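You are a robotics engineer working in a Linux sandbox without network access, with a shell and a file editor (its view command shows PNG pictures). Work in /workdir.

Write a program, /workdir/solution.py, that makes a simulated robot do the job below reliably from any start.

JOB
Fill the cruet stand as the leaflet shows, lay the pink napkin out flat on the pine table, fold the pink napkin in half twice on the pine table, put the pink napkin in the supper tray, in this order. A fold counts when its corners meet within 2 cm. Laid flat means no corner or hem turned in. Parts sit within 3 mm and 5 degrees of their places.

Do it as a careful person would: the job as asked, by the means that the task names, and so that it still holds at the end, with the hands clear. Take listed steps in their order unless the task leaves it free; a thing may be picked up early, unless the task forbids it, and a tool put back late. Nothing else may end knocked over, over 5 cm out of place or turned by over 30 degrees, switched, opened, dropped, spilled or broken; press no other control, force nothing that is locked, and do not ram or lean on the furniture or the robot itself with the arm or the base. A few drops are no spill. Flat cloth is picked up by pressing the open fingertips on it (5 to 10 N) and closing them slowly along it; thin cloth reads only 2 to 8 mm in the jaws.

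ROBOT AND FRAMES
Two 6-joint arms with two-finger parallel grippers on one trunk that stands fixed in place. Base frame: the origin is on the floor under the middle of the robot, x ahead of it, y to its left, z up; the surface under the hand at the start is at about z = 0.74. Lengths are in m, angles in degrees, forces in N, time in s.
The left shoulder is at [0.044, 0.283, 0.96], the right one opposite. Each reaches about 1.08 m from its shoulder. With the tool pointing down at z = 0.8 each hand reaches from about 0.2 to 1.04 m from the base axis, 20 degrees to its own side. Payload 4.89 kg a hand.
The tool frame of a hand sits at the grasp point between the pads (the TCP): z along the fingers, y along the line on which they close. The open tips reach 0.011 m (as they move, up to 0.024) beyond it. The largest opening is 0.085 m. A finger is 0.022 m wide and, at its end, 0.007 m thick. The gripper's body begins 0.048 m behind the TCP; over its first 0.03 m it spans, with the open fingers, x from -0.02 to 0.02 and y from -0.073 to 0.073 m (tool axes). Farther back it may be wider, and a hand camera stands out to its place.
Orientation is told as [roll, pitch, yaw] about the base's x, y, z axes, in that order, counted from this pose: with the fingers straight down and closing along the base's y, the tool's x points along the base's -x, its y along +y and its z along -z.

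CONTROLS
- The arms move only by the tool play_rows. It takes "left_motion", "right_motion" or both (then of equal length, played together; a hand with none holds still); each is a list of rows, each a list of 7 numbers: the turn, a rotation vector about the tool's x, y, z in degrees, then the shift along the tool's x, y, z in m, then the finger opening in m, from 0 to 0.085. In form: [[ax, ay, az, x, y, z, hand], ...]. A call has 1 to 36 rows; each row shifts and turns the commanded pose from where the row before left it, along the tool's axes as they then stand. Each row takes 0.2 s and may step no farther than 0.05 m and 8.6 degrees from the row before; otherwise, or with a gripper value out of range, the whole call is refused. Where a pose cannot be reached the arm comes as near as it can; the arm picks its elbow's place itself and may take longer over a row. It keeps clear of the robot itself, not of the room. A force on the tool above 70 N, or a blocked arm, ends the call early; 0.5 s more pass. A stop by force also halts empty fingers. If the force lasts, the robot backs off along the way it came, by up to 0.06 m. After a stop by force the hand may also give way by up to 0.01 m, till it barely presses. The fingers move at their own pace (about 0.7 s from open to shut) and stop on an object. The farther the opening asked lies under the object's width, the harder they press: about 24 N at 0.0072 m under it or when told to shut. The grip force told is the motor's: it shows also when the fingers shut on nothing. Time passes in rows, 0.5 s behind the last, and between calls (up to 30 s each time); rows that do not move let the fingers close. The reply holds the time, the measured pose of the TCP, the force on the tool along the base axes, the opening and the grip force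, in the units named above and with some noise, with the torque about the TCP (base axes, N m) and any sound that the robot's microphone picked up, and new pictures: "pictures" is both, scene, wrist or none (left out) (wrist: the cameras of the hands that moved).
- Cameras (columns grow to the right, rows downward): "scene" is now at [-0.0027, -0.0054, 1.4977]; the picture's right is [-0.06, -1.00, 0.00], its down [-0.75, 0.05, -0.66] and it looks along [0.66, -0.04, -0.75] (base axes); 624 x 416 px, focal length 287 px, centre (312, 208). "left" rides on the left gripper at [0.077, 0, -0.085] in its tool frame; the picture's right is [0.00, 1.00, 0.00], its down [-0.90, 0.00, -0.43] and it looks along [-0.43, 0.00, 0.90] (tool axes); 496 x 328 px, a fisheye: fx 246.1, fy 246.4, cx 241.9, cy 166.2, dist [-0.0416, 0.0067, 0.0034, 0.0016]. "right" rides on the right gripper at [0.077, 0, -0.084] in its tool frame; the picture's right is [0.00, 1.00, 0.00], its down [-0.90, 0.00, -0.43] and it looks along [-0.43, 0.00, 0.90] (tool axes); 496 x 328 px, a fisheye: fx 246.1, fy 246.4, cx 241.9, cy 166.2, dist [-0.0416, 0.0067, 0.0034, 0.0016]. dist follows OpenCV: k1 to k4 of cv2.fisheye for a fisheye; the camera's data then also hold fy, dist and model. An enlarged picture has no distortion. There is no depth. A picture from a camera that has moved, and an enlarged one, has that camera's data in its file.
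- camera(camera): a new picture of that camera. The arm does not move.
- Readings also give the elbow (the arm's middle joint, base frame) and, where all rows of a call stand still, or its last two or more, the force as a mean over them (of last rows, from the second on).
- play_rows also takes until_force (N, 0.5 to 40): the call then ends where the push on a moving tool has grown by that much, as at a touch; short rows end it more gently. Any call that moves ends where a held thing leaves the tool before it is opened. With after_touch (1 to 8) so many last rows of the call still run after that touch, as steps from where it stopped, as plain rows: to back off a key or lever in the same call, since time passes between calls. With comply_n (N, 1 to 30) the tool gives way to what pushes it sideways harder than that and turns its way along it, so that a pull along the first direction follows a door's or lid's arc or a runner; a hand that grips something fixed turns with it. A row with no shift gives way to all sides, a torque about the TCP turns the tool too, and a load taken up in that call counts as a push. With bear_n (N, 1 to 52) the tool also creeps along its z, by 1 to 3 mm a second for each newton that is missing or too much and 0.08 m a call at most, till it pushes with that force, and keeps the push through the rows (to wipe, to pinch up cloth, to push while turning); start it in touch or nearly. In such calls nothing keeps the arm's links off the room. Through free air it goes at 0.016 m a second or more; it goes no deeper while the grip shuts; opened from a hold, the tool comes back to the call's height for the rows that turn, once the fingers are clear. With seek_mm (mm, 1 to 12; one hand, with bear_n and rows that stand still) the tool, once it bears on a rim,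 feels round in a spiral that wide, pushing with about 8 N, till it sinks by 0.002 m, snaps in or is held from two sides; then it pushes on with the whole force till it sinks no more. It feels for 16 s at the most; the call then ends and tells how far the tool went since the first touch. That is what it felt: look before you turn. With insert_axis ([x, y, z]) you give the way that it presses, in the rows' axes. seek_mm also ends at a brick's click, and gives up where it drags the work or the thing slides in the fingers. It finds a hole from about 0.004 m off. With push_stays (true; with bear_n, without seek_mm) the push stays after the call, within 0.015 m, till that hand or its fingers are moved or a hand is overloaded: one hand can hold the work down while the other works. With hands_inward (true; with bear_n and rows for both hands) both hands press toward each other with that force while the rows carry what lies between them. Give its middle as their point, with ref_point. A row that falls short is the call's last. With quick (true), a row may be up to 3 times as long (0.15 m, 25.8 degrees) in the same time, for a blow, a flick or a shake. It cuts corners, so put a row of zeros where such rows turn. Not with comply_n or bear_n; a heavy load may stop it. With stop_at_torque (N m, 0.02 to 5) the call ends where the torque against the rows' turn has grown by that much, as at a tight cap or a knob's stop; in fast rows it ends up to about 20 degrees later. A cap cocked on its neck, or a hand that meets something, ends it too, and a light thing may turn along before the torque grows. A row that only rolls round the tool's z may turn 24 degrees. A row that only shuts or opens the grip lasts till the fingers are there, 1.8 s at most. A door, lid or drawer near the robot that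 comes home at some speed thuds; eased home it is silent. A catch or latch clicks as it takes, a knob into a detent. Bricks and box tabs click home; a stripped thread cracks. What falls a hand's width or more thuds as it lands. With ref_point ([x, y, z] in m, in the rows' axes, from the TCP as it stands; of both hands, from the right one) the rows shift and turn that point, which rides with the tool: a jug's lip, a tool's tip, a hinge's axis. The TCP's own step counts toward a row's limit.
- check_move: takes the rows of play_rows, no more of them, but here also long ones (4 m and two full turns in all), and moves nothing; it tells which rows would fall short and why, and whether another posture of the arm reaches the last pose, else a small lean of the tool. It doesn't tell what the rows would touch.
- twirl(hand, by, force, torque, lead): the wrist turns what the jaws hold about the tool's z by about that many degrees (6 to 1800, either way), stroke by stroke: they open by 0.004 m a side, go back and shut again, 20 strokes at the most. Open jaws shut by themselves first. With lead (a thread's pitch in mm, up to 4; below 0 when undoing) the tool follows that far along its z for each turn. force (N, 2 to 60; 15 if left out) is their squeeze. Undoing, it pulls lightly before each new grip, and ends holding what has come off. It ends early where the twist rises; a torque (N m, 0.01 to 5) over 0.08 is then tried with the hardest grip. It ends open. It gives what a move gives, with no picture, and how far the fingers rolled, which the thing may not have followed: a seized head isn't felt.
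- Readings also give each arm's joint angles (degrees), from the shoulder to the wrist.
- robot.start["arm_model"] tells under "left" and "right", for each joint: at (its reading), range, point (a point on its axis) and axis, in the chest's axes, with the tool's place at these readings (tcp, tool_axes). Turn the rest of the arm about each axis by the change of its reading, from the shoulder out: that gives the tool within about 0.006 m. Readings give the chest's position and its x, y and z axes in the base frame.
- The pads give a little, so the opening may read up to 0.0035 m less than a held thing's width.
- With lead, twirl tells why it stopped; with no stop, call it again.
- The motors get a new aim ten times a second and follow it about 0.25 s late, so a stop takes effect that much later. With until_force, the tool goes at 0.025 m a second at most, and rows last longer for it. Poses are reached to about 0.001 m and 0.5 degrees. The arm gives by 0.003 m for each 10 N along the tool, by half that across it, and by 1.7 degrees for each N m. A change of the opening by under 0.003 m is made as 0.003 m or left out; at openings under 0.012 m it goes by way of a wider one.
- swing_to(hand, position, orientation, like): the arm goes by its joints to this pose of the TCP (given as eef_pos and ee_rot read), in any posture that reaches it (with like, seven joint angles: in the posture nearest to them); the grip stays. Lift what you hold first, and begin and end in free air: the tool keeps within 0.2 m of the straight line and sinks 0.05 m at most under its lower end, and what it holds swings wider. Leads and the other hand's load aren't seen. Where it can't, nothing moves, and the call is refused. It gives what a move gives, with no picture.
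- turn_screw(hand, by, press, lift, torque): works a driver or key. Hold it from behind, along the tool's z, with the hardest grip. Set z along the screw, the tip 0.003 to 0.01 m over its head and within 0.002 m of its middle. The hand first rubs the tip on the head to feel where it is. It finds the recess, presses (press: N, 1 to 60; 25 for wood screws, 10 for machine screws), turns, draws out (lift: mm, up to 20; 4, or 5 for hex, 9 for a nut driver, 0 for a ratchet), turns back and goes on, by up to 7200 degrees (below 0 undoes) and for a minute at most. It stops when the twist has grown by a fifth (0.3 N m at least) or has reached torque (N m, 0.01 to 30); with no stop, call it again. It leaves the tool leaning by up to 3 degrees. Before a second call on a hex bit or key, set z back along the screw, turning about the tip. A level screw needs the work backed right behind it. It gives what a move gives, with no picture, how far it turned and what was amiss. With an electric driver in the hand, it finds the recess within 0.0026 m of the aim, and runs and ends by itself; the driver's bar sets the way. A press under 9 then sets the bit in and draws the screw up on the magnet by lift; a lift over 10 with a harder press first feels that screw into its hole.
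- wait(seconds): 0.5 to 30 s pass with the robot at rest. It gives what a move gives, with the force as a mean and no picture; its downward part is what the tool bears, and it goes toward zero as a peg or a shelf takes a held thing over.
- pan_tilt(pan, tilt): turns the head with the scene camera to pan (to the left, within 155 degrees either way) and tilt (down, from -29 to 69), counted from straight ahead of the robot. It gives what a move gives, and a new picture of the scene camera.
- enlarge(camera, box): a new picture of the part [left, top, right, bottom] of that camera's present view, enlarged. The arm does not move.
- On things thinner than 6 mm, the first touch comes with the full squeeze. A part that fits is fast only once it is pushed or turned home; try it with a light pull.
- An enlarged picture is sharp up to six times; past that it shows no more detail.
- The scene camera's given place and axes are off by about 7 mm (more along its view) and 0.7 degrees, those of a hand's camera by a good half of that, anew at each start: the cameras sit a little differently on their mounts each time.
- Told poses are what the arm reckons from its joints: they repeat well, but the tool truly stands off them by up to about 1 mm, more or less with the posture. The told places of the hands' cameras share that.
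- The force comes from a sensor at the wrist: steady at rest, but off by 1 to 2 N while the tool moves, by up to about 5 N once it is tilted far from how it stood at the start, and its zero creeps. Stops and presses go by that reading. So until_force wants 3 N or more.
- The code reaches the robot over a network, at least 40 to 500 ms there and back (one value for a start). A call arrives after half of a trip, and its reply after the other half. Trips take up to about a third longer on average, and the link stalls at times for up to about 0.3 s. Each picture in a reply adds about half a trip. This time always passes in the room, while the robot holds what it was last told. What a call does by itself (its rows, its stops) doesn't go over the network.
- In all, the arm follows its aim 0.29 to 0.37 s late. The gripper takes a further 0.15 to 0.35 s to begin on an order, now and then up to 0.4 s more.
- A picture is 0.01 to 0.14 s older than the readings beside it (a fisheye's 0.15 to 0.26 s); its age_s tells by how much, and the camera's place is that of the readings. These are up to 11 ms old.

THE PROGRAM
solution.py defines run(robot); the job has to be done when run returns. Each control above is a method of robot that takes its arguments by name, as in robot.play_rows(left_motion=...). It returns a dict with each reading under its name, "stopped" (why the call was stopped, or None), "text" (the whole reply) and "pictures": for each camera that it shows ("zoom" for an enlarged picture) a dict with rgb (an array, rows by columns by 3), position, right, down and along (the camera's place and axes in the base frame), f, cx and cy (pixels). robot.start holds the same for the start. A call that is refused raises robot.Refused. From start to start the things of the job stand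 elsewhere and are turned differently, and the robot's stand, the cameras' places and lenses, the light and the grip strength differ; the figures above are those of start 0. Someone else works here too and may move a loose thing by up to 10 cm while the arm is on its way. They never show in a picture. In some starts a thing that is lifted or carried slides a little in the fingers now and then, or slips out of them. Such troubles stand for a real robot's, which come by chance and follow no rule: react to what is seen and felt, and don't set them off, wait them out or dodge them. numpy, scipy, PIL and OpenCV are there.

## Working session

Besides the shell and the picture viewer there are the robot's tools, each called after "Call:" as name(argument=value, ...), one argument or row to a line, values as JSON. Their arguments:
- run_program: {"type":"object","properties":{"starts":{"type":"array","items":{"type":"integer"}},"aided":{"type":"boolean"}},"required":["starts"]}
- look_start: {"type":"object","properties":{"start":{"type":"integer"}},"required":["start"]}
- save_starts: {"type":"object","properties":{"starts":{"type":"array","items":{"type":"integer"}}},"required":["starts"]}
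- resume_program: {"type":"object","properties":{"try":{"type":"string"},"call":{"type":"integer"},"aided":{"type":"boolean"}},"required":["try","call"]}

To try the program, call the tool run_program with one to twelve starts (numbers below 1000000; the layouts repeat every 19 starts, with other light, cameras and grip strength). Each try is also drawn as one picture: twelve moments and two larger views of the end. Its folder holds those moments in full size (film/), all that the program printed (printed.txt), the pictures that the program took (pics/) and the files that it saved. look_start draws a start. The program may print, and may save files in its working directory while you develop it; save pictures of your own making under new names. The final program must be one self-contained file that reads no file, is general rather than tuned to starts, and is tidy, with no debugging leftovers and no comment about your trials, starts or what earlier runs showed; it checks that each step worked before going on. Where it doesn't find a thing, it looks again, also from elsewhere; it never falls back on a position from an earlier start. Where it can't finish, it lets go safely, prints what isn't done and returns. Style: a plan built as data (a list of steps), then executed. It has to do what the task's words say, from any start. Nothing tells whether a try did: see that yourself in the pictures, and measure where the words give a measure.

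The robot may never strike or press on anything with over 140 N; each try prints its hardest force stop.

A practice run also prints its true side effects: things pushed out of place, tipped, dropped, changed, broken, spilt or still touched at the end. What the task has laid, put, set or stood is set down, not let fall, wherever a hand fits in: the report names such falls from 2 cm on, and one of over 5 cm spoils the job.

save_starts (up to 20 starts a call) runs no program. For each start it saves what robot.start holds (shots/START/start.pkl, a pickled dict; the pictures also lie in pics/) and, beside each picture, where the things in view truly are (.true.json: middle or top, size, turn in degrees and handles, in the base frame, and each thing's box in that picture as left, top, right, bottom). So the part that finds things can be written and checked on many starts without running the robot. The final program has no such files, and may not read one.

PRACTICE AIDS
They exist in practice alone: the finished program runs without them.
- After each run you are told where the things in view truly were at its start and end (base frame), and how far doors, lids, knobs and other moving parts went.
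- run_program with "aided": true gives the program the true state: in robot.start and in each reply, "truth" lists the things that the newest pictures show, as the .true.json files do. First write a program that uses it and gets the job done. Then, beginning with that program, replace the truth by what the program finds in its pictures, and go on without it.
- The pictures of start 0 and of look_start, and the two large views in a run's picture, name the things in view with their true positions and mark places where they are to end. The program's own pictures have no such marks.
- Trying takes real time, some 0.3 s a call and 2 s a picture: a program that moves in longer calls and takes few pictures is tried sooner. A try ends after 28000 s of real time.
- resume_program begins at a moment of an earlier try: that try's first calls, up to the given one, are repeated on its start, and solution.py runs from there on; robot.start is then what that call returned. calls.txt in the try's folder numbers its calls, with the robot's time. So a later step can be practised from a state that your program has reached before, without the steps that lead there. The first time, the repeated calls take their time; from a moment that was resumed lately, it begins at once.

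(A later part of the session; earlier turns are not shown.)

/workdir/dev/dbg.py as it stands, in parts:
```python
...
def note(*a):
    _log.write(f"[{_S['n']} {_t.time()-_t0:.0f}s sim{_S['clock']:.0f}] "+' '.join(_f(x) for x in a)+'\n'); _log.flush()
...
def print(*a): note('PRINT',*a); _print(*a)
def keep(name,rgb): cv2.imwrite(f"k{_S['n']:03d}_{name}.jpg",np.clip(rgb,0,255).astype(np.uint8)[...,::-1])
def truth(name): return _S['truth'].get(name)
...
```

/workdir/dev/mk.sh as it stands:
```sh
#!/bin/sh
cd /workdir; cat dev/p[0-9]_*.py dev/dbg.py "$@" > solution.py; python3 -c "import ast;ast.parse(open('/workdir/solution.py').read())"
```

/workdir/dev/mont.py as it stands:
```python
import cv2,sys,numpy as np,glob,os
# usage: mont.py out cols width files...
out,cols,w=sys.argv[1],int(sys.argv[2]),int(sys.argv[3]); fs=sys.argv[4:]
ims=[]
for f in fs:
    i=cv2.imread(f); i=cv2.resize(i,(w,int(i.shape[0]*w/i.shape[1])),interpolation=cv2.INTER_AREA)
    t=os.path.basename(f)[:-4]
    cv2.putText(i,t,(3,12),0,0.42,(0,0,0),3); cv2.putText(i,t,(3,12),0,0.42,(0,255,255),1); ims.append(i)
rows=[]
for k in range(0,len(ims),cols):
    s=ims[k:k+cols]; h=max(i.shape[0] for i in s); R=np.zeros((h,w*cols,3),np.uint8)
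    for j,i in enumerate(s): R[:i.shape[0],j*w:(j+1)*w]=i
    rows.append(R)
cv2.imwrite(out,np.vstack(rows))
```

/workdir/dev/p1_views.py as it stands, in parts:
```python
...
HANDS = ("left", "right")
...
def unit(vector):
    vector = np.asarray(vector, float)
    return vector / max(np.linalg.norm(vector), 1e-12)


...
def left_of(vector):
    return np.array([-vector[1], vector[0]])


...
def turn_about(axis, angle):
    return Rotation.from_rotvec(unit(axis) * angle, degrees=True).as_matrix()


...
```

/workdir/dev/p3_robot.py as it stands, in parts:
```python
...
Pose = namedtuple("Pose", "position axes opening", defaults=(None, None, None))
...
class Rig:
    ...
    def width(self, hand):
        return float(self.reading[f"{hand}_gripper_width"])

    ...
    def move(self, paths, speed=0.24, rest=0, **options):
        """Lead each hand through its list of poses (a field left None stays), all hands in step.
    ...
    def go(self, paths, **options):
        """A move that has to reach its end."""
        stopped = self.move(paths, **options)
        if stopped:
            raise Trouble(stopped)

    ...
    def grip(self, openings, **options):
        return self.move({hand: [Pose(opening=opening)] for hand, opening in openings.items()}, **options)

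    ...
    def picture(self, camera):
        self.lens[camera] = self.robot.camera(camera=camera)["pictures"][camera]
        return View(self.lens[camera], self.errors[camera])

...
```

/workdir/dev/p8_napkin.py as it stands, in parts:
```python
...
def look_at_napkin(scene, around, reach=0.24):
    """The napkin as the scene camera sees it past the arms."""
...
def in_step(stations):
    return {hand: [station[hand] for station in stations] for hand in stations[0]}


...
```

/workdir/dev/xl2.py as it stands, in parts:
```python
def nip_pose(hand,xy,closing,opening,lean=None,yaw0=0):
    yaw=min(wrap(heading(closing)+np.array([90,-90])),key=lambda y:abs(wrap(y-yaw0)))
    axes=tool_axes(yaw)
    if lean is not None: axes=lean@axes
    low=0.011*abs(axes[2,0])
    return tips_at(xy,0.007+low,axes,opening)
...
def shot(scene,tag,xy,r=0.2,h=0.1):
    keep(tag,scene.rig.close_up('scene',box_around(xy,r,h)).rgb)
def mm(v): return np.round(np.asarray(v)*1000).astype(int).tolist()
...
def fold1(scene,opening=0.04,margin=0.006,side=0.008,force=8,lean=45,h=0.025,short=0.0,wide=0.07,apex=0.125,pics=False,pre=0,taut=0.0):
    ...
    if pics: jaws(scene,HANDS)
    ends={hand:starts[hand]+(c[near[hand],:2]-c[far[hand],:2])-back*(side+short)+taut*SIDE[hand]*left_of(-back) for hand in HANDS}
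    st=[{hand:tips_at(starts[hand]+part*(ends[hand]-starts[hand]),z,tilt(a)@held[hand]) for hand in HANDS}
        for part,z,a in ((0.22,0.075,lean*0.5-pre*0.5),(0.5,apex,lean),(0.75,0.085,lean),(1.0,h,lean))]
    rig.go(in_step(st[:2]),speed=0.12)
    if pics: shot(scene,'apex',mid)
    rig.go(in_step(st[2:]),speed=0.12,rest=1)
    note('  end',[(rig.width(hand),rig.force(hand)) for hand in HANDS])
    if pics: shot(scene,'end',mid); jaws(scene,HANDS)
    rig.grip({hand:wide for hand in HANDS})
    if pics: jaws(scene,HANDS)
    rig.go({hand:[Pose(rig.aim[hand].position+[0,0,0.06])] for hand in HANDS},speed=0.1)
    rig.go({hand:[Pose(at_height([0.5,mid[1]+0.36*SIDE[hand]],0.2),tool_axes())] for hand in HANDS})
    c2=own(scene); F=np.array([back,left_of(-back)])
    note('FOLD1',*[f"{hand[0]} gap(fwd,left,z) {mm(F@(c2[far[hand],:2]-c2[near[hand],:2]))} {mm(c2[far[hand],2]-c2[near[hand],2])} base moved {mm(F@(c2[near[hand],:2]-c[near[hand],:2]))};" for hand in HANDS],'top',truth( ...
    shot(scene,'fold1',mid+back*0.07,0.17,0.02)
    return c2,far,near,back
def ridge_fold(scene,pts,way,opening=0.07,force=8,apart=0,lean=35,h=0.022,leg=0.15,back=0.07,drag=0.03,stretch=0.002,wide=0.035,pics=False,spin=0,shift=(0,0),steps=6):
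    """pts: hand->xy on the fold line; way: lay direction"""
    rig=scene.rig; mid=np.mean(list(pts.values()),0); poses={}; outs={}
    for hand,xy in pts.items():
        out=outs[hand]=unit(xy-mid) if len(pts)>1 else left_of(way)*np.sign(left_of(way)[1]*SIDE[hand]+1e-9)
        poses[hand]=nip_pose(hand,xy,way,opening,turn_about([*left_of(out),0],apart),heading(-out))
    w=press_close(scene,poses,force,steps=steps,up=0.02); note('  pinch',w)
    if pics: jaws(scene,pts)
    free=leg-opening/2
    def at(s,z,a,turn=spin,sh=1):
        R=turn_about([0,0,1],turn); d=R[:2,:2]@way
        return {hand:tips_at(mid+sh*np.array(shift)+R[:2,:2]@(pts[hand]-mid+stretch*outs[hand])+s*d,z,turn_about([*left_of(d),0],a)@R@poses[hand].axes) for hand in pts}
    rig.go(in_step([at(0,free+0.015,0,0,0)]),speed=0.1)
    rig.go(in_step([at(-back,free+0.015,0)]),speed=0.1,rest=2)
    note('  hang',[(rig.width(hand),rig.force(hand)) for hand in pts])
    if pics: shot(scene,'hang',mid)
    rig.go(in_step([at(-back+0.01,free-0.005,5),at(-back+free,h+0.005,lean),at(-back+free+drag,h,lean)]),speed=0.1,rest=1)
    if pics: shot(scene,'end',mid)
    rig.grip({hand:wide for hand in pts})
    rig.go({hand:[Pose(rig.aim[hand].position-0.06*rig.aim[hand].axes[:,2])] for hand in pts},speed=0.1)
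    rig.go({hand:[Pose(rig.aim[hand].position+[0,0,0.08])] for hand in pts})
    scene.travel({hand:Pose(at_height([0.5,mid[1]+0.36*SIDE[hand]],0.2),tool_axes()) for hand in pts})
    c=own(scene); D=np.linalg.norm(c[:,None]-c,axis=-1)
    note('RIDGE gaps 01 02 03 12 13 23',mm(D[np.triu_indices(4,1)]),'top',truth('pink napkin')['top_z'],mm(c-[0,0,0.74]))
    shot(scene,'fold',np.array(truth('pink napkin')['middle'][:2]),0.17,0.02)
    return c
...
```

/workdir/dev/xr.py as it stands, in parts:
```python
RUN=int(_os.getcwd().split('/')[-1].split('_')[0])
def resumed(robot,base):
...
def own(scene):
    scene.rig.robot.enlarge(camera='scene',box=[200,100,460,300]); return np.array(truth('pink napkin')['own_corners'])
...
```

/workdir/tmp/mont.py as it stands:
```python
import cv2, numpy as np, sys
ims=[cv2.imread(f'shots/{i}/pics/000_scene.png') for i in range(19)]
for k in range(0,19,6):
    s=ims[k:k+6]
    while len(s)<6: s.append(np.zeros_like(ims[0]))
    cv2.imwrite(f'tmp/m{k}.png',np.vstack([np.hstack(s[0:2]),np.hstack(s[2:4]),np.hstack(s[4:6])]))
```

Call:
resume_program(
  try="015_start21",
  call=120,
  aided=true,
)

```text
start 21: the program ran to its end; ended at 276 s after 22 calls; force stops 0; side effects: none; picture: runs/022_start21/film.png
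truly, at the start (base frame, m): cruet stand middle [0.713, 0.416, 0.779], turned 89.0 degrees; salt pot middle [0.601, 0.253, 0.773], turned -48.0 degrees; pepper pot middle [0.54, 0.557, 0.773], turned -32.0 degrees; vinegar bottle middle [0.464, 0.532, 0.789], turned -45.0 degrees; oil bottle middle [0.41, 0.429, 0.789], turned -55.0 degrees; mustard pot middle [0.421, 0.288, 0.761], turned 2.0 degrees; mustard lid middle [0.604, 0.429, 0.753], turned -136.0 degrees; pink napkin middle [0.521, 0.106, 0.76], its own corners [[0.56, 0.167, 0.741], [0.575, 0.041, 0.743], [0.431, 0.024, 0.741], [0.403, 0.149, 0.741]], 25% lying open; pine table top [0.7, 0.08, 0.74], turned -90.0 degrees; supper tray top [0.682, -0.296, 0.744], turned -73.0 degrees
truly, at the end (base frame, m): cruet stand middle [0.713, 0.416, 0.779], turned 89.0 degrees; salt pot middle [0.601, 0.253, 0.773], turned -48.0 degrees; pepper pot middle [0.54, 0.557, 0.773], turned -32.0 degrees; vinegar bottle middle [0.464, 0.532, 0.789], turned -45.0 degrees; oil bottle middle [0.41, 0.429, 0.789], turned -55.0 degrees; mustard pot middle [0.42, 0.289, 0.761], turned 2.0 degrees; mustard lid middle [0.604, 0.429, 0.753], turned -136.0 degrees; pink napkin middle [0.591, 0.021, 0.743], its own corners [[0.622, 0.187, 0.752], [0.687, -0.109, 0.743], [0.688, -0.116, 0.743], [0.623, 0.178, 0.751]], 48% lying open; pine table top [0.7, 0.08, 0.74], turned -90.0 degrees; supper tray top [0.682, -0.296, 0.744], turned -73.0 degrees; supper tray middle [0.682, -0.296, 0.749], turned -73.0 degrees
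CRASH
```

Call:
resume_program(
  try="015_start21",
  call=120,
  aided=true,
)

```text
start 21: the program ran to its end; ended at 261 s after 22 calls; force stops 0; side effects: none; picture: runs/023_start21/film.png
truly, at the start (base frame, m): cruet stand middle [0.713, 0.416, 0.779], turned 89.0 degrees; salt pot middle [0.601, 0.253, 0.773], turned -48.0 degrees; pepper pot middle [0.54, 0.557, 0.773], turned -32.0 degrees; vinegar bottle middle [0.464, 0.532, 0.789], turned -45.0 degrees; oil bottle middle [0.41, 0.429, 0.789], turned -55.0 degrees; mustard pot middle [0.421, 0.288, 0.761], turned 2.0 degrees; mustard lid middle [0.604, 0.429, 0.753], turned -136.0 degrees; pink napkin middle [0.521, 0.106, 0.76], its own corners [[0.56, 0.167, 0.741], [0.575, 0.041, 0.743], [0.431, 0.024, 0.741], [0.403, 0.149, 0.741]], 25% lying open; pine table top [0.7, 0.08, 0.74], turned -90.0 degrees; supper tray top [0.682, -0.296, 0.744], turned -73.0 degrees
truly, at the end (base frame, m): cruet stand middle [0.713, 0.416, 0.779], turned 89.0 degrees; salt pot middle [0.601, 0.253, 0.773], turned -48.0 degrees; pepper pot middle [0.54, 0.557, 0.773], turned -32.0 degrees; vinegar bottle middle [0.464, 0.532, 0.789], turned -45.0 degrees; oil bottle middle [0.41, 0.429, 0.789], turned -55.0 degrees; mustard pot middle [0.42, 0.289, 0.761], turned 2.0 degrees; mustard lid middle [0.604, 0.429, 0.753], turned -136.0 degrees; pink napkin middle [0.591, 0.023, 0.743], its own corners [[0.592, 0.181, 0.741], [0.676, -0.115, 0.741], [0.652, -0.123, 0.741], [0.586, 0.171, 0.741]], 43% lying open; pine table top [0.7, 0.08, 0.74], turned -90.0 degrees; supper tray top [0.682, -0.296, 0.744], turned -73.0 degrees; supper tray middle [0.682, -0.296, 0.749], turned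 -73.0 degrees
CRASH
```

```bash
cd /workdir; cat runs/02[23]_start21/log.txt; python3 dev/mont.py /tmp/m.png 5 320 runs/022_start21/k*.jpg runs/023_start21/k*.jpg
```

```text
[0 0s sim0] cwd /workdir/runs/022_start21
[10 72s sim260]   pinch {'left': 0.0024, 'right': 0.0019}
[14 91s sim264]   hang [(0.0024, array([ 0.89, -0.37,  0.9 ])), (0.0019, array([ 0.24,  0.14, -0.32]))]
[22 128s sim276] RIDGE gaps 01 02 03 12 13 23 [303, 310, 9, 7, 294, 301] top 0.761 [[622, 187, 12], [687, -109, 3], [688, -116, 3], [623, 178, 11]]
[22 128s sim276] CRASH Traceback (most recent call last):
  File "solution.py", line 1483, in run
    try: _run(_Spy(robot))
         ~~~~^^^^^^^^^^^^^
  File "solution.py", line 1624, in _run
    fold_a(scene,pics=True,**V[RUN])
    ~~~~~~^^^^^^^^^^^^^^^^^^^^^^^^^^
  File "solution.py", line 1620, in fold_a
    return ridge_fold(scene,pts,sign*left_of(u),**kw)
  File "solution.py", line 1614, in ridge_fold
    shot(scene,'fold',np.array(truth('pink napkin')['middle'][:2]),0.17,0.02)
                               ~~~~~~~~~~~~~~~~~~~~^^^^^^^^^^
KeyError: 'middle'

[22 128s sim276] END
[0 0s sim0] cwd /workdir/runs/023_start21
[10 27s sim244]   pinch {'left': 0.0019, 'right': 0.0019}
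[14 39s sim248]   hang [(0.0019, array([ 0.37, -0.26,  0.61])), (0.0019, array([ 0.25, -0.07, -0.01]))]
[22 67s sim260] RIDGE gaps 01 02 03 12 13 23 [308, 310, 12, 25, 300, 301] top 0.756 [[592, 181, 1], [676, -115, 1], [652, -123, 1], [586, 171, 1]]
[22 67s sim260] CRASH Traceback (most recent call last):
  File "solution.py", line 1483, in run
    try: _run(_Spy(robot))
         ~~~~^^^^^^^^^^^^^
  File "solution.py", line 1624, in _run
    fold_a(scene,pics=True,**V[RUN])
    ~~~~~~^^^^^^^^^^^^^^^^^^^^^^^^^^
  File "solution.py", line 1620, in fold_a
    return ridge_fold(scene,pts,sign*left_of(u),**kw)
  File "solution.py", line 1614, in ridge_fold
    shot(scene,'fold',np.array(truth('pink napkin')['middle'][:2]),0.17,0.02)
                               ~~~~~~~~~~~~~~~~~~~~^^^^^^^^^^
KeyError: 'middle'

[22 67s sim260] END
```

View /tmp/m.png

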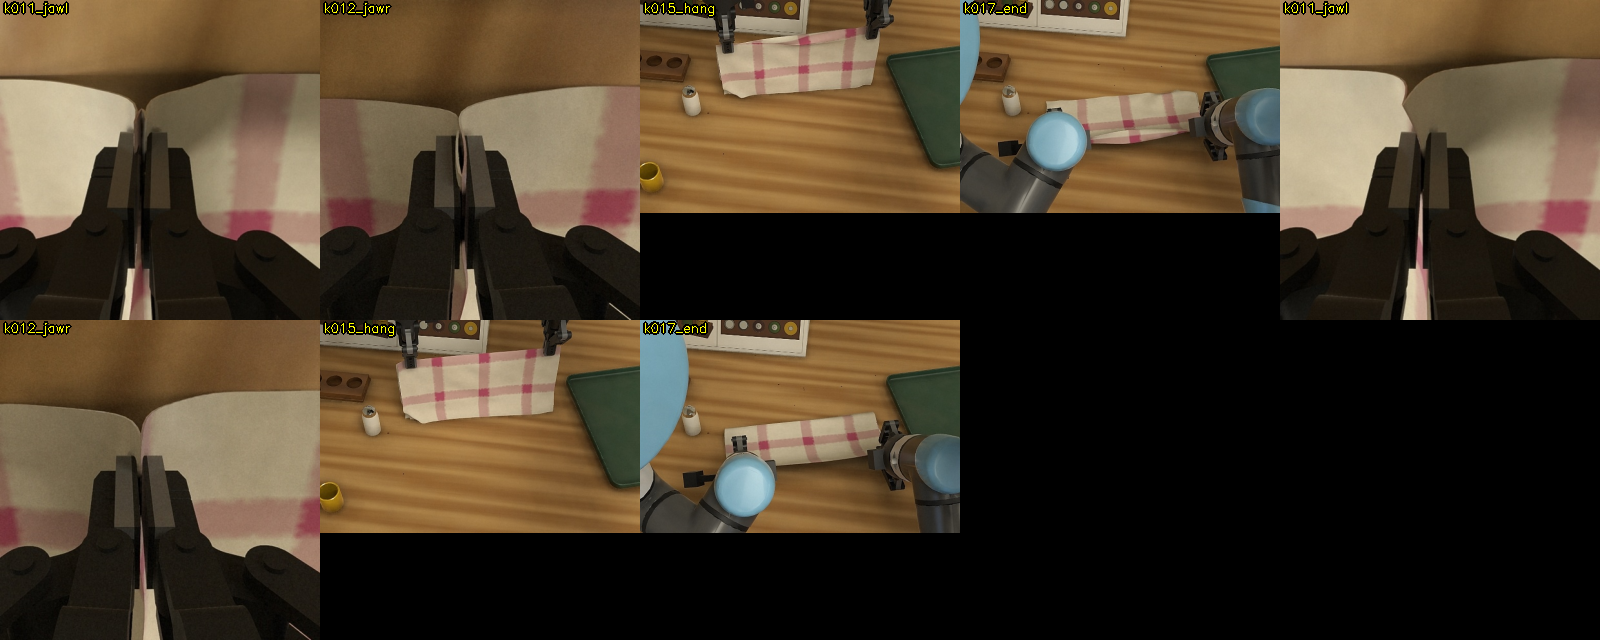

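```bash
cd /workdir && ls runs/022_start21/film runs/022_start21/pics; cat runs/022_start21/truth.json | head -c 1500; python3 -c "
import cv2
for r in ('022','023'):
    im=cv2.imread(f'runs/{r}_start21/film.png'); print(im.shape)
"; tail -12 runs/022_start21/calls.txt
```

```text
runs/022_start21/film:
00_230s.png
01_230s.png
02_231s.png
03_231s.png
04_231s.png
05_257s.png
06_257s.png
07_271s.png
08_271s.png
09_271s.png
10_276s.png
11_276s.png

runs/022_start21/pics:
149_zoom.json
149_zoom.png
151_scene.json
151_scene.png
152_left.json
152_left.png
153_right.json
153_right.png
154_zoom.json
154_zoom.png
161_zoom.json
161_zoom.png
162_zoom.json
162_zoom.png
165_zoom.json
165_zoom.png
167_zoom.json
167_zoom.png
173_zoom.json
173_zoom.png
[{"name": "cruet stand", "centre": [0.713, 0.416, 0.779], "size": [0.25, 0.072, 0.078], "yaw": 89.0, "tilt": 0, "foot_top_z": [0.74, 0.818]}, {"name": "salt pot", "centre": [0.601, 0.253, 0.773], "size": [0.032, 0.032, 0.067], "yaw": -48.0, "tilt": 0, "foot_top_z": [0.74, 0.807]}, {"name": "pepper pot", "centre": [0.54, 0.557, 0.773], "size": [0.032, 0.032, 0.067], "yaw": -32.0, "tilt": 0, "foot_top_z": [0.74, 0.807]}, {"name": "vinegar bottle", "centre": [0.464, 0.532, 0.789], "size": [0.036, 0.036, 0.098], "yaw": -45.0, "tilt": 0, "foot_top_z": [0.74, 0.838]}, {"name": "oil bottle", "centre": [0.41, 0.429, 0.789], "size": [0.036, 0.036, 0.098], "yaw": -55.0, "tilt": 0, "foot_top_z": [0.74, 0.838]}, {"name": "mustard pot", "centre": [0.42, 0.289, 0.761], "size": [0.04, 0.04, 0.042], "yaw": 2.0, "tilt": 0, "foot_top_z": [0.74, 0.782]}, {"name": "mustard lid", "centre": [0.604, 0.429, 0.753], "size": [0.042, 0.042, 0.026], "yaw": -136.0, "tilt": 0, "foot_top_z": [0.74, 0.766]}, {"name": "pink napkin", "centre": [0.619, 0.029, 0.741], "corners":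 [[0.438, 0.13, 0.741], [0.51, -0.163, 0.746], [0.804, -0.076, 0.741], [0.727, 0.216, 0.741]], "top_z": 0.749, "own_corners": [[0.727, 0.216, 0.741], [0.804, -0.076, 0.741], [0.51, -0.163, 0.746], [0.438, 0.13, 0.741]], "lies_open": 0.99}, {"name": "pine table", "top": [0.7, 0.08, 0.74], "size": [1.28, 0.68], "yaw": -90.0}, {"name": "supper tray", "top": [0.682, -0.296, 0.744], "size": [0.234, 0.294], "yaw": -73.0}, {"name": "supper tray(1000, 1280, 3)
(1000, 1280, 3)
131 259.6 s enlarge
132 259.8 s enlarge
133 261.8 s play_rows
134 263.7 s play_rows
135 263.8 s enlarge
136 267.2 s play_rows
137 267.3 s enlarge
138 268.9 s play_rows
139 270.2 s play_rows
140 271.3 s play_rows
141 275.5 s play_rows
142 275.6 s enlarge
```

```bash
cd /workdir && sed -i "s/truth('pink napkin')\['middle'\]/truth('pink napkin')['centre']/" dev/xl2.py && cat >> dev/xl2.py <<'EOF'
def strip(scene):
    """hem-side midpoint, direction along the strip (to the left), direction from hems to spine, width"""
    c=own(scene); i=np.argsort(np.linalg.norm(c-c[0],axis=1)); a,b=c[i[:2],:2].mean(0),c[i[2:],:2].mean(0)
    v=unit(a-b); v=v*np.sign(v[1]); e=(a+b)/2; u=left_of(v); u=u*np.sign(u@(np.array(truth('pink napkin')['centre'][:2])-e))
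    cloth=look_at_napkin(scene,e+0.07*u,0.2); loc=(cloth.outline-e)@np.array([u,v]).T; mid=loc[np.abs(loc[:,1])<0.02,0]
    note('  strip',mid.min(),mid.max())
    return e+u*mid.min(),v,u,mid.max()-mid.min()
def fold_b(scene,hands=HANDS,part=0.45,inset=(0.016,0.02),sign=-1,**kw):
    e,v,u,w=strip(scene)
    if len(hands)==1: pts={hands[0]:e+u*w*part}
    else: pts={hands[0]:e+u*inset[0],hands[1]:e+u*(w-inset[1])}
    return ridge_fold(scene,pts,sign*v,**kw)
EOF
sed -i 's/    yaw=min(wrap(heading(closing)+np.array(\[90,-90\])),key=lambda y:abs(wrap(y-yaw0)))/    yaw=min(wrap(heading(closing)+np.array([90,-90])),key=lambda y:abs(wrap(y-yaw0))); yaw=yaw-360*(yaw>140)/' dev/xl2.py
cat > dev/x6.py <<'EOF'
def _run(robot):
    scene=resumed(robot,'015_start21'); rig=scene.rig
    V={24:dict(opening=0.08,hands=['right']),25:dict(opening=0.07,hands=['left','right'],apart=18,stretch=0.001)}
    fold_b(scene,pics=True,**V[RUN])
EOF
sh dev/mk.sh dev/xr.py dev/xl2.py dev/x6.py; grep -n "def tool_axes" -A8 dev/p1_views.py;  grep -n "def wrap" -A3 dev/p1_views.py
```

```text
57:def tool_axes(yaw=0.0, pitch=0.0, roll=0.0):
58-    """The tool's axes as columns; all zero is fingers down, closing along y."""
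59-    return Rotation.from_euler("xyz", [roll, pitch, yaw], degrees=True).as_matrix() @ np.diag([-1.0, 1.0, -1.0])
60-
61-
62-def disc(radius):
63-    size = 2 * max(int(round(radius)), 0) + 1
64-    return cv2.getStructuringElement(cv2.MORPH_ELLIPSE, (size, size))
65-
43:def wrap(angle, period=360.0):
44-    return (angle + period / 2) % period - period / 2
45-
46-
```

Call:
resume_program(
  try="022_start21",
  call=142,
  aided=true,
)

```text
start 21: the program ran to its end; ended at 305 s after 23 calls; force stops 0; side effects: none; picture: runs/024_start21/film.png
truly, at the start (base frame, m): cruet stand middle [0.713, 0.416, 0.779], turned 89.0 degrees; salt pot middle [0.601, 0.253, 0.773], turned -48.0 degrees; pepper pot middle [0.54, 0.557, 0.773], turned -32.0 degrees; vinegar bottle middle [0.464, 0.532, 0.789], turned -45.0 degrees; oil bottle middle [0.41, 0.429, 0.789], turned -55.0 degrees; mustard pot middle [0.421, 0.288, 0.761], turned 2.0 degrees; mustard lid middle [0.604, 0.429, 0.753], turned -136.0 degrees; pink napkin middle [0.521, 0.106, 0.76], its own corners [[0.56, 0.167, 0.741], [0.575, 0.041, 0.743], [0.431, 0.024, 0.741], [0.403, 0.149, 0.741]], 25% lying open; pine table top [0.7, 0.08, 0.74], turned -90.0 degrees; supper tray top [0.682, -0.296, 0.744], turned -73.0 degrees
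truly, at the end (base frame, m): cruet stand middle [0.713, 0.416, 0.779], turned 89.0 degrees; salt pot middle [0.601, 0.253, 0.773], turned -48.0 degrees; pepper pot middle [0.54, 0.557, 0.773], turned -32.0 degrees; vinegar bottle middle [0.464, 0.532, 0.789], turned -45.0 degrees; oil bottle middle [0.41, 0.429, 0.789], turned -55.0 degrees; mustard pot middle [0.42, 0.289, 0.761], turned 2.0 degrees; mustard lid middle [0.604, 0.429, 0.753], turned -136.0 degrees; pink napkin middle [0.597, -0.005, 0.748], its own corners [[0.662, 0.077, 0.753], [0.66, 0.022, 0.741], [0.655, 0.033, 0.741], [0.642, 0.065, 0.762]], 24% lying open; pine table top [0.7, 0.08, 0.74], turned -90.0 degrees; supper tray top [0.682, -0.296, 0.744], turned -73.0 degrees; supper tray middle [0.682, -0.296, 0.749], turned -73.0 degrees
```

Call:
resume_program(
  try="022_start21",
  call=142,
  aided=true,
)

```text
start 21: the program ran to its end; ended at 306 s after 17 calls; force stops 0; side effects: supper napkin is still touched; picture: runs/025_start21/film.png
truly, at the start (base frame, m): cruet stand middle [0.713, 0.416, 0.779], turned 89.0 degrees; salt pot middle [0.601, 0.253, 0.773], turned -48.0 degrees; pepper pot middle [0.54, 0.557, 0.773], turned -32.0 degrees; vinegar bottle middle [0.464, 0.532, 0.789], turned -45.0 degrees; oil bottle middle [0.41, 0.429, 0.789], turned -55.0 degrees; mustard pot middle [0.421, 0.288, 0.761], turned 2.0 degrees; mustard lid middle [0.604, 0.429, 0.753], turned -136.0 degrees; pink napkin middle [0.521, 0.106, 0.76], its own corners [[0.56, 0.167, 0.741], [0.575, 0.041, 0.743], [0.431, 0.024, 0.741], [0.403, 0.149, 0.741]], 25% lying open; pine table top [0.7, 0.08, 0.74], turned -90.0 degrees; supper tray top [0.682,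 -0.296, 0.744], turned -73.0 degrees
truly, at the end (base frame, m): cruet stand middle [0.713, 0.416, 0.779], turned 89.0 degrees; salt pot middle [0.601, 0.253, 0.773], turned -48.0 degrees; pepper pot middle [0.54, 0.557, 0.773], turned -32.0 degrees; vinegar bottle middle [0.464, 0.532, 0.789], turned -45.0 degrees; oil bottle middle [0.41, 0.429, 0.789], turned -55.0 degrees; mustard pot middle [0.42, 0.289, 0.761], turned 2.0 degrees; mustard lid middle [0.604, 0.429, 0.753], turned -136.0 degrees; pink napkin middle [0.589, 0.001, 0.753], its own corners [[0.632, 0.106, 0.741], [0.609, 0.041, 0.742], [0.624, 0.042, 0.741], [0.63, 0.093, 0.746]], 23% lying open; pine table top [0.7, 0.08, 0.74], turned -90.0 degrees; supper tray top [0.682, -0.296, 0.744], turned -73.0 degrees; supper tray middle [0.682, -0.296, 0.749], turned -73.0 degrees; cruet leaflet middle [0.944, 0.25, 0.873], turned -90.0 degrees
CRASH
```

```bash
cd /workdir; cat runs/02[45]_start21/log.txt; python3 dev/mont.py /tmp/m.png 5 320 runs/024_start21/k*.jpg runs/025_start21/k*.jpg
```

```text
[0 0s sim0] cwd /workdir/runs/024_start21
[6 115s sim277] CLOTH area 0.5068 open 0.48 top 0.761 [[0.622, 0.187, 0.752], [0.687, -0.109, 0.743], [0.688, -0.116, 0.743], [0.623, 0.178, 0.751]]
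[6 115s sim277]   strip -0.01088 0.1333
[11 158s sim291]   pinch {'right': 0.0024}
[14 177s sim295]   hang [(0.0024, array([ 0.48, -0.78, -0.19]))]
[22 207s sim305] RIDGE gaps 01 02 03 12 13 23 [56, 46, 25, 12, 51, 40] top 0.771 [[662, 77, 13], [660, 22, 1], [655, 33, 1], [642, 65, 22]]
[23 208s sim305] END
[0 0s sim0] cwd /workdir/runs/025_start21
[6 6s sim277] CLOTH area 0.5068 open 0.48 top 0.761 [[0.622, 0.187, 0.752], [0.687, -0.109, 0.743], [0.688, -0.116, 0.743], [0.623, 0.178, 0.751]]
[6 6s sim277]   strip -0.01088 0.1333
[11 74s sim298]   pinch {'left': 0.0029, 'right': 0.0024}
[15 99s sim303]   hang [(0.0029, array([-3.91, -1.19,  0.45])), (0.0024, array([ 6.53,  1.05, -1.79]))]
[17 131s sim306] CRASH Traceback (most recent call last):
  File "solution.py", line 1483, in run
    try: _run(_Spy(robot))
         ~~~~^^^^^^^^^^^^^
  File "solution.py", line 1636, in _run
    fold_b(scene,pics=True,**V[RUN])
    ~~~~~~^^^^^^^^^^^^^^^^^^^^^^^^^^
  File "solution.py", line 1632, in fold_b
    return ridge_fold(scene,pts,sign*v,**kw)
  File "solution.py", line 1606, in ridge_fold
    rig.go(in_step([at(-back+0.01,free-0.005,5),at(-back+free,h+0.005,lean),at(-back+free+drag,h,lean)]),speed=0.1,rest=1)
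    ~~~~~~^^^^^^^^^^^^^^^^^^^^^^^^^^^^^^^^^^^^^^^^^^^^^^^^^^^^^^^^^^^^^^^^^^^^^^^^^^^^^^^^^^^^^^^^^^^^^^^^^^^^^^^^^^^^^^^^
  File "solution.py", line 360, in go
    raise Trouble(stopped)
<run_path>.Trouble: the left hand fell short

[17 131s sim306] END
```

View /tmp/m.png

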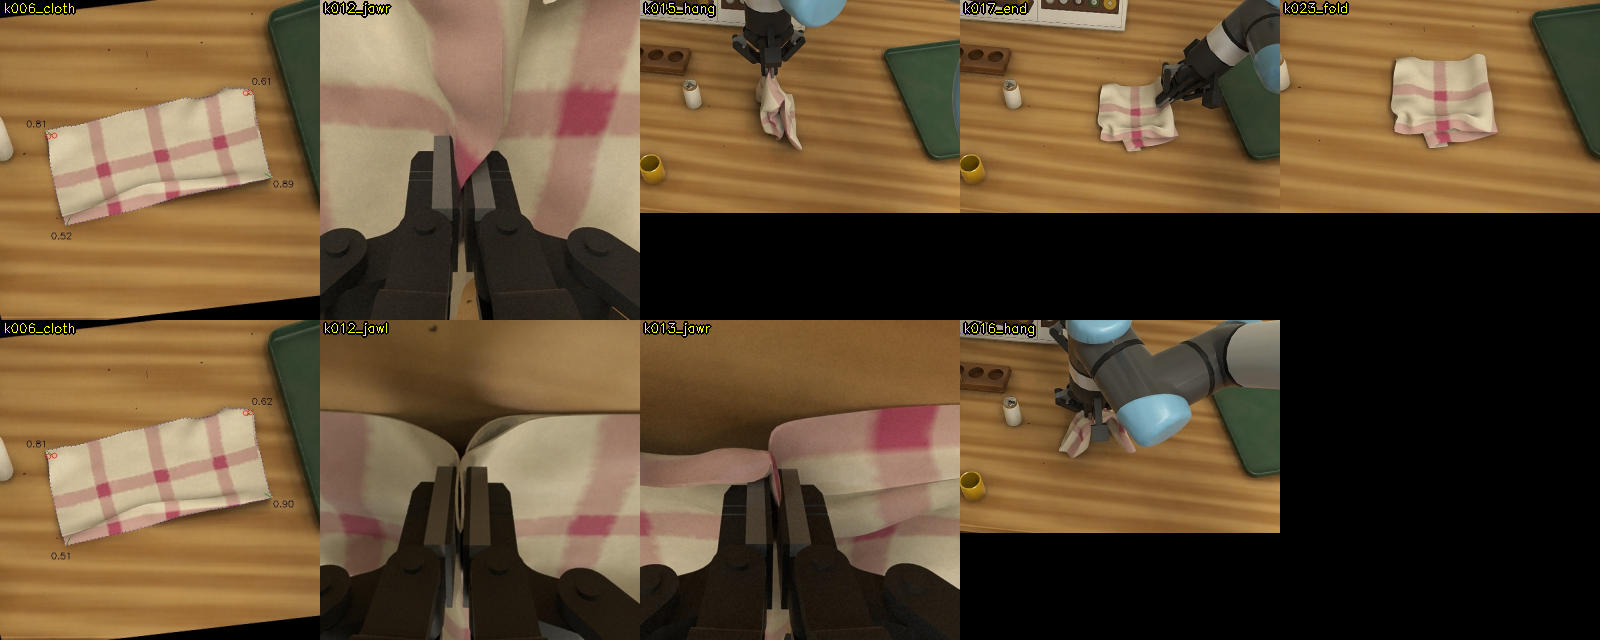

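```bash
cd /workdir && python3 - <<'EOF'
s=open('dev/xl2.py').read()
s=s.replace("""    rig.go(in_step([at(0,free+0.015,0,0,0)]),speed=0.1)
    rig.go(in_step([at(-back,free+0.015,0)]),speed=0.1,rest=2)
""","""    rig.go(in_step([at(0,free+over,0,0,0)]),speed=0.1)
    rig.go(in_step([at(-back*k,free+over,0,spin*k,k) for k in np.linspace(0,1,int(abs(spin)/15)+2)[1:]]+[at(-back,free+over,lean0)]),speed=0.1,rest=2)
""")
s=s.replace("at(-back+0.01,free-0.005,5),at(-back+free,h+0.005,lean)","at(-back+0.015,free,lean0),at(-back+free*slope,h+0.005,lean)").replace("at(-back+free+drag,h,lean)","at(-back+free*slope+drag,h,lean)")
s=s.replace("shift=(0,0),steps=6)","shift=(0,0),steps=6,over=0.02,lean0=30,slope=1.0)")
s=s.replace("    if pics: shot(scene,'hang',mid)\n","    if pics: shot(scene,'hang',mid); [keep('w'+hand[0],rig.picture(hand).rgb) for hand in pts]\n")
s=s.replace("    if pics: shot(scene,'end',mid)\n    rig.grip({hand:wide for hand in pts})","    if pics: [keep('e'+hand[0],rig.picture(hand).rgb) for hand in pts]\n    rig.grip({hand:wide for hand in pts})")
open('dev/xl2.py','w').write(s)
EOF
cat > dev/x6.py <<'EOF'
def _run(robot):
    scene=resumed(robot,'015_start21'); rig=scene.rig
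    V={26:dict(opening=0.06,apart=18,stretch=0.0,spin=76,sign=1,lean0=35,lean=38,shift=(0.03,0)),27:dict(opening=0.07,apart=18,stretch=0.0,spin=76,sign=-1,lean0=25,lean=30,slope=1.3,inset=(0.02,0.025),shift=(-0.03,0))}
    fold_b(scene,pics=True,**V[RUN])
EOF
sh dev/mk.sh dev/xr.py dev/xl2.py dev/x6.py
```

```text
(no output)
```

Call:
resume_program(
  try="022_start21",
  call=142,
  aided=true,
)

```text
start 21: the program ran to its end; ended at 318 s after 27 calls; force stops 0; side effects: none; picture: runs/026_start21/film.png
truly, at the start (base frame, m): cruet stand middle [0.713, 0.416, 0.779], turned 89.0 degrees; salt pot middle [0.601, 0.253, 0.773], turned -48.0 degrees; pepper pot middle [0.54, 0.557, 0.773], turned -32.0 degrees; vinegar bottle middle [0.464, 0.532, 0.789], turned -45.0 degrees; oil bottle middle [0.41, 0.429, 0.789], turned -55.0 degrees; mustard pot middle [0.421, 0.288, 0.761], turned 2.0 degrees; mustard lid middle [0.604, 0.429, 0.753], turned -136.0 degrees; pink napkin middle [0.521, 0.106, 0.76], its own corners [[0.56, 0.167, 0.741], [0.575, 0.041, 0.743], [0.431, 0.024, 0.741], [0.403, 0.149, 0.741]], 25% lying open; pine table top [0.7, 0.08, 0.74], turned -90.0 degrees; supper tray top [0.682, -0.296, 0.744], turned -73.0 degrees
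truly, at the end (base frame, m): cruet stand middle [0.713, 0.416, 0.779], turned 89.0 degrees; salt pot middle [0.601, 0.253, 0.773], turned -48.0 degrees; pepper pot middle [0.54, 0.557, 0.773], turned -32.0 degrees; vinegar bottle middle [0.464, 0.532, 0.789], turned -45.0 degrees; oil bottle middle [0.41, 0.429, 0.789], turned -55.0 degrees; mustard pot middle [0.42, 0.289, 0.761], turned 2.0 degrees; mustard lid middle [0.604, 0.429, 0.753], turned -136.0 degrees; pink napkin middle [0.595, 0.012, 0.748], its own corners [[0.622, 0.095, 0.741], [0.663, 0.073, 0.741], [0.682, 0.054, 0.741], [0.627, 0.086, 0.741]], 25% lying open; pine table top [0.7, 0.08, 0.74], turned -90.0 degrees; supper tray top [0.682, -0.296, 0.744], turned -73.0 degrees; supper tray middle [0.682, -0.296, 0.749], turned -73.0 degrees
```

Call:
resume_program(
  try="022_start21",
  call=142,
  aided=true,
)

```text
start 21: the program ran to its end; ended at 314 s after 27 calls; force stops 0; side effects: none; picture: runs/027_start21/film.png
truly, at the start (base frame, m): cruet stand middle [0.713, 0.416, 0.779], turned 89.0 degrees; salt pot middle [0.601, 0.253, 0.773], turned -48.0 degrees; pepper pot middle [0.54, 0.557, 0.773], turned -32.0 degrees; vinegar bottle middle [0.464, 0.532, 0.789], turned -45.0 degrees; oil bottle middle [0.41, 0.429, 0.789], turned -55.0 degrees; mustard pot middle [0.421, 0.288, 0.761], turned 2.0 degrees; mustard lid middle [0.604, 0.429, 0.753], turned -136.0 degrees; pink napkin middle [0.521, 0.106, 0.76], its own corners [[0.56, 0.167, 0.741], [0.575, 0.041, 0.743], [0.431, 0.024, 0.741], [0.403, 0.149, 0.741]], 25% lying open; pine table top [0.7, 0.08, 0.74], turned -90.0 degrees; supper tray top [0.682, -0.296, 0.744], turned -73.0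 degrees
truly, at the end (base frame, m): cruet stand middle [0.713, 0.416, 0.779], turned 89.0 degrees; salt pot middle [0.601, 0.253, 0.773], turned -48.0 degrees; pepper pot middle [0.54, 0.557, 0.773], turned -32.0 degrees; vinegar bottle middle [0.464, 0.532, 0.789], turned -45.0 degrees; oil bottle middle [0.41, 0.429, 0.789], turned -55.0 degrees; mustard pot middle [0.42, 0.289, 0.761], turned 2.0 degrees; mustard lid middle [0.604, 0.429, 0.753], turned -136.0 degrees; pink napkin middle [0.632, 0.009, 0.747], its own corners [[0.559, 0.08, 0.745], [0.583, 0.089, 0.745], [0.549, 0.067, 0.741], [0.562, 0.067, 0.753]], 26% lying open; pine table top [0.7, 0.08, 0.74], turned -90.0 degrees; supper tray top [0.682, -0.296, 0.744], turned -73.0 degrees; supper tray middle [0.682, -0.296, 0.749], turned -73.0 degrees
```

```bash
cd /workdir; cat runs/02[67]_start21/log.txt | cut -c1-220; python3 dev/mont.py /tmp/m.png 4 400 $(ls runs/026_start21/k*.jpg runs/027_start21/k*.jpg | grep -v "cloth\|jaw")
```

```text
[0 0s sim0] cwd /workdir/runs/026_start21
[6 8s sim277] CLOTH area 0.5068 open 0.48 top 0.761 [[0.622, 0.187, 0.752], [0.687, -0.109, 0.743], [0.688, -0.116, 0.743], [0.623, 0.178, 0.751]]
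[6 8s sim277]   strip -0.01089 0.1333
[11 94s sim298]   pinch {'left': 0.0024, 'right': 0.0029}
[15 149s sim305]   hang [(0.0024, array([ 0.44, -3.42,  0.12])), (0.0029, array([ 1.36,  1.2 , -2.64]))]
[26 212s sim317] RIDGE gaps 01 02 03 12 13 23 [47, 73, 10, 27, 38, 64] top 0.765 [[622, 95, 1], [663, 73, 1], [682, 54, 1], [627, 86, 1]]
[27 212s sim317] END
[0 0s sim0] cwd /workdir/runs/027_start21
[6 7s sim277] CLOTH area 0.5068 open 0.48 top 0.761 [[0.622, 0.187, 0.752], [0.687, -0.109, 0.743], [0.688, -0.116, 0.743], [0.623, 0.178, 0.751]]
[6 7s sim277]   strip -0.01088 0.1333
[11 74s sim295]   pinch {'left': 0.0024, 'right': 0.0031}
[15 111s sim302]   hang [(0.0024, array([ 0.6 , -4.67, -0.15])), (0.0029, array([-0.25,  4.66,  0.43]))]
[26 156s sim314] RIDGE gaps 01 02 03 12 13 23 [26, 17, 16, 41, 31, 18] top 0.775 [[559, 80, 5], [583, 89, 5], [549, 67, 1], [562, 67, 13]]
[27 156s sim314] END
```

View /tmp/m.png

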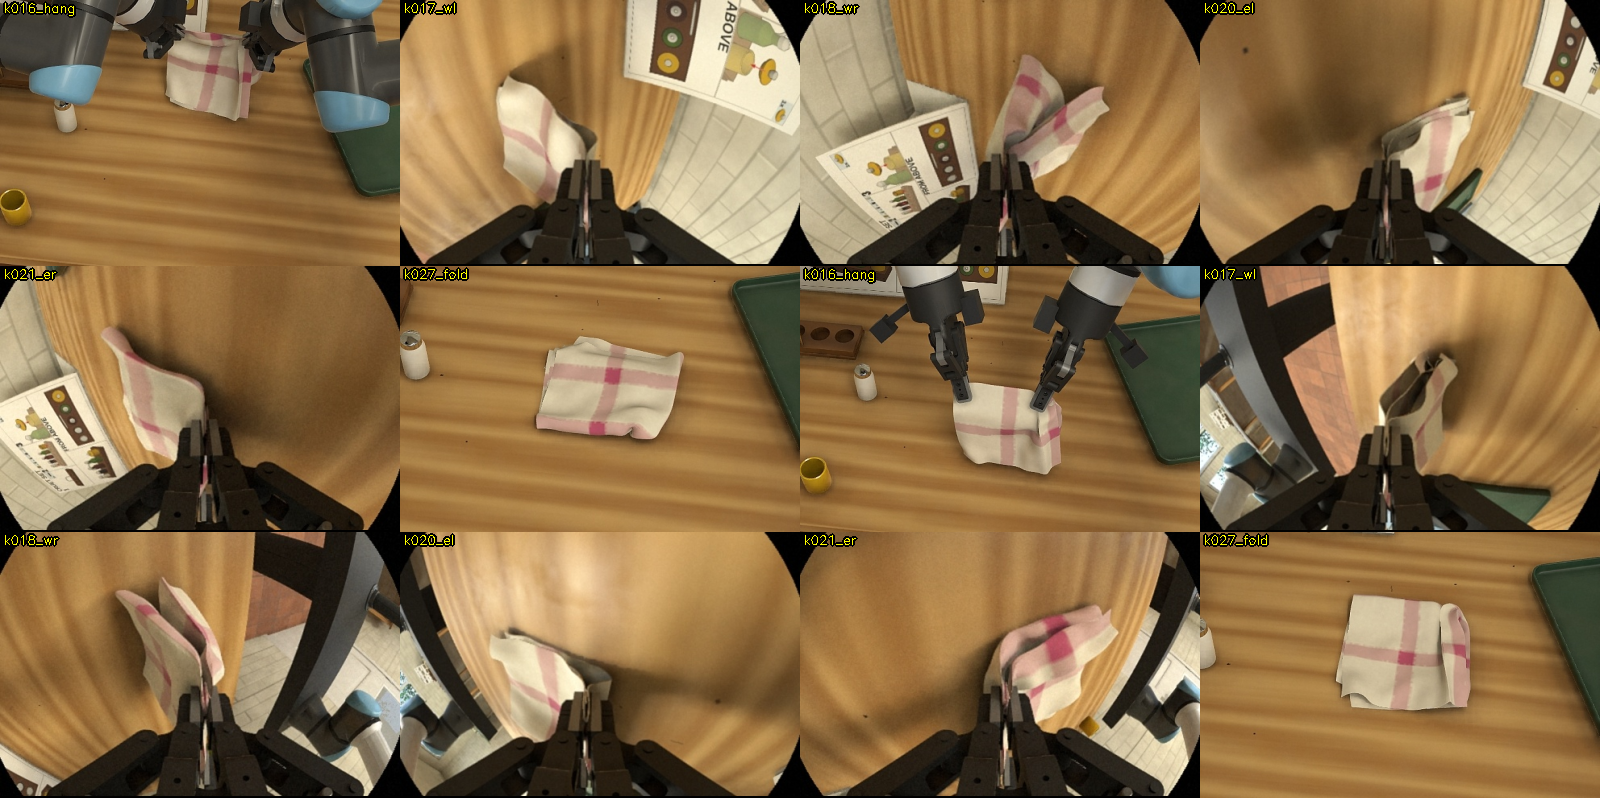

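```bash
cd /workdir && cat > dev/x7.py <<'EOF'
def _run(robot):
    scene=resumed(robot,'015_start21'); rig=scene.rig
    e,v,u,w=strip(scene); hand='right'
    for opening,force,tilt,inset in ((0.06,28,0,0.016),(0.06,16,0,0.016),(0.06,8,0,0.016),(0.06,4,0,0.016),(0.06,16,18,0.02),(0.04,28,0,0.016),(0.04,16,0,0.016)):
        p=nip_pose(hand,e+u*inset,v,opening,turn_about([*left_of(u),0],tilt))
        rig.go({hand:[p._replace(position=p.position+[0,0,0.04]),p]}); c0=own(scene)
        rig.move({hand:[Pose()]*7+[Pose(p.position+p.axes[:,0]*0.0002*(k+1),None,o) for k,o in enumerate(np.linspace(opening,0.014,5)[1:])]},rest=3,bear_n=force)
        c1=own(scene); w1=rig.width(hand); f=rig.force(hand)[2]; p1=rig.aim[hand].position
        rig.move({hand:[Pose(p1+p.axes[:,0]*0.0002*(k+1),None,o) for k,o in enumerate(np.linspace(0.014,opening,5)[1:])]},rest=3,bear_n=force)
        rig.go({hand:[Pose(p.position+[0,0,0.03])]}); c2=own(scene)
        note(opening,force,tilt,'w',w1,'f',f,'drawn',mm((c1-c0)[:,:2]@v),'left',mm((c2-c0)[:,:2]@v))
EOF
sh dev/mk.sh dev/xr.py dev/xl2.py dev/x7.py
```

```text
(no output)
```

Call:
resume_program(
  try="022_start21",
  call=142,
  aided=true,
)

```text
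start 21: the program ran to its end; ended at 331 s after 19 calls; force stops 0; side effects: none; picture: runs/028_start21/film.png
truly, at the start (base frame, m): cruet stand middle [0.713, 0.416, 0.779], turned 89.0 degrees; salt pot middle [0.601, 0.253, 0.773], turned -48.0 degrees; pepper pot middle [0.54, 0.557, 0.773], turned -32.0 degrees; vinegar bottle middle [0.464, 0.532, 0.789], turned -45.0 degrees; oil bottle middle [0.41, 0.429, 0.789], turned -55.0 degrees; mustard pot middle [0.421, 0.288, 0.761], turned 2.0 degrees; mustard lid middle [0.604, 0.429, 0.753], turned -136.0 degrees; pink napkin middle [0.521, 0.106, 0.76], its own corners [[0.56, 0.167, 0.741], [0.575, 0.041, 0.743], [0.431, 0.024, 0.741], [0.403, 0.149, 0.741]], 25% lying open; pine table top [0.7, 0.08, 0.74], turned -90.0 degrees; supper tray top [0.682, -0.296, 0.744], turned -73.0 degrees
truly, at the end (base frame, m): cruet stand middle [0.713, 0.416, 0.779], turned 89.0 degrees; salt pot middle [0.601, 0.253, 0.773], turned -48.0 degrees; pepper pot middle [0.54, 0.557, 0.773], turned -32.0 degrees; vinegar bottle middle [0.464, 0.532, 0.789], turned -45.0 degrees; oil bottle middle [0.41, 0.429, 0.789], turned -55.0 degrees; mustard pot middle [0.42, 0.289, 0.761], turned 2.0 degrees; mustard lid middle [0.604, 0.429, 0.753], turned -136.0 degrees; pink napkin middle [0.6, 0.023, 0.744], its own corners [[0.652, 0.164, 0.748], [0.706, -0.077, 0.741], [0.706, -0.094, 0.741], [0.649, 0.16, 0.748]], 45% lying open; pine table top [0.7, 0.08, 0.74], turned -90.0 degrees; supper tray top [0.682, -0.296, 0.744], turned -73.0 degrees; supper tray middle [0.682, -0.296, 0.749], turned -73.0 degrees; cruet leaflet middle [0.944, 0.25, 0.873], turned -90.0 degrees
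CRASH
```

```bash
cd /workdir; cat runs/028_start21/log.txt | cut -c1-220
```

```text
[0 0s sim0] cwd /workdir/runs/028_start21
[6 6s sim277] CLOTH area 0.5068 open 0.48 top 0.761 [[0.622, 0.187, 0.752], [0.687, -0.109, 0.743], [0.688, -0.116, 0.743], [0.623, 0.178, 0.751]]
[6 6s sim277]   strip -0.01088 0.1333
[13 142s sim316] 0.06 28 0 w 0.0151 f 27.78 drawn [-32, 36, 30, -29] left [-24, 21, 12, -19]
[19 201s sim331]   stop stopped in row 1 (right hand): the held thing left the tool; the commanded pose is now the measured one []
[19 201s sim331] CRASH Traceback (most recent call last):
  File "solution.py", line 1483, in run
    try: _run(_Spy(robot))
         ~~~~^^^^^^^^^^^^^
  File "solution.py", line 1642, in _run
    rig.go({hand:[Pose(p.position+[0,0,0.03])]}); c2=own(scene)
    ~~~~~~^^^^^^^^^^^^^^^^^^^^^^^^^^^^^^^^^^^^^^
  File "solution.py", line 360, in go
    raise Trouble(stopped)
<run_path>.Trouble: stopped in row 1 (right hand): the held thing left the tool; the commanded pose is now the measured one

[19 201s sim331] END
```

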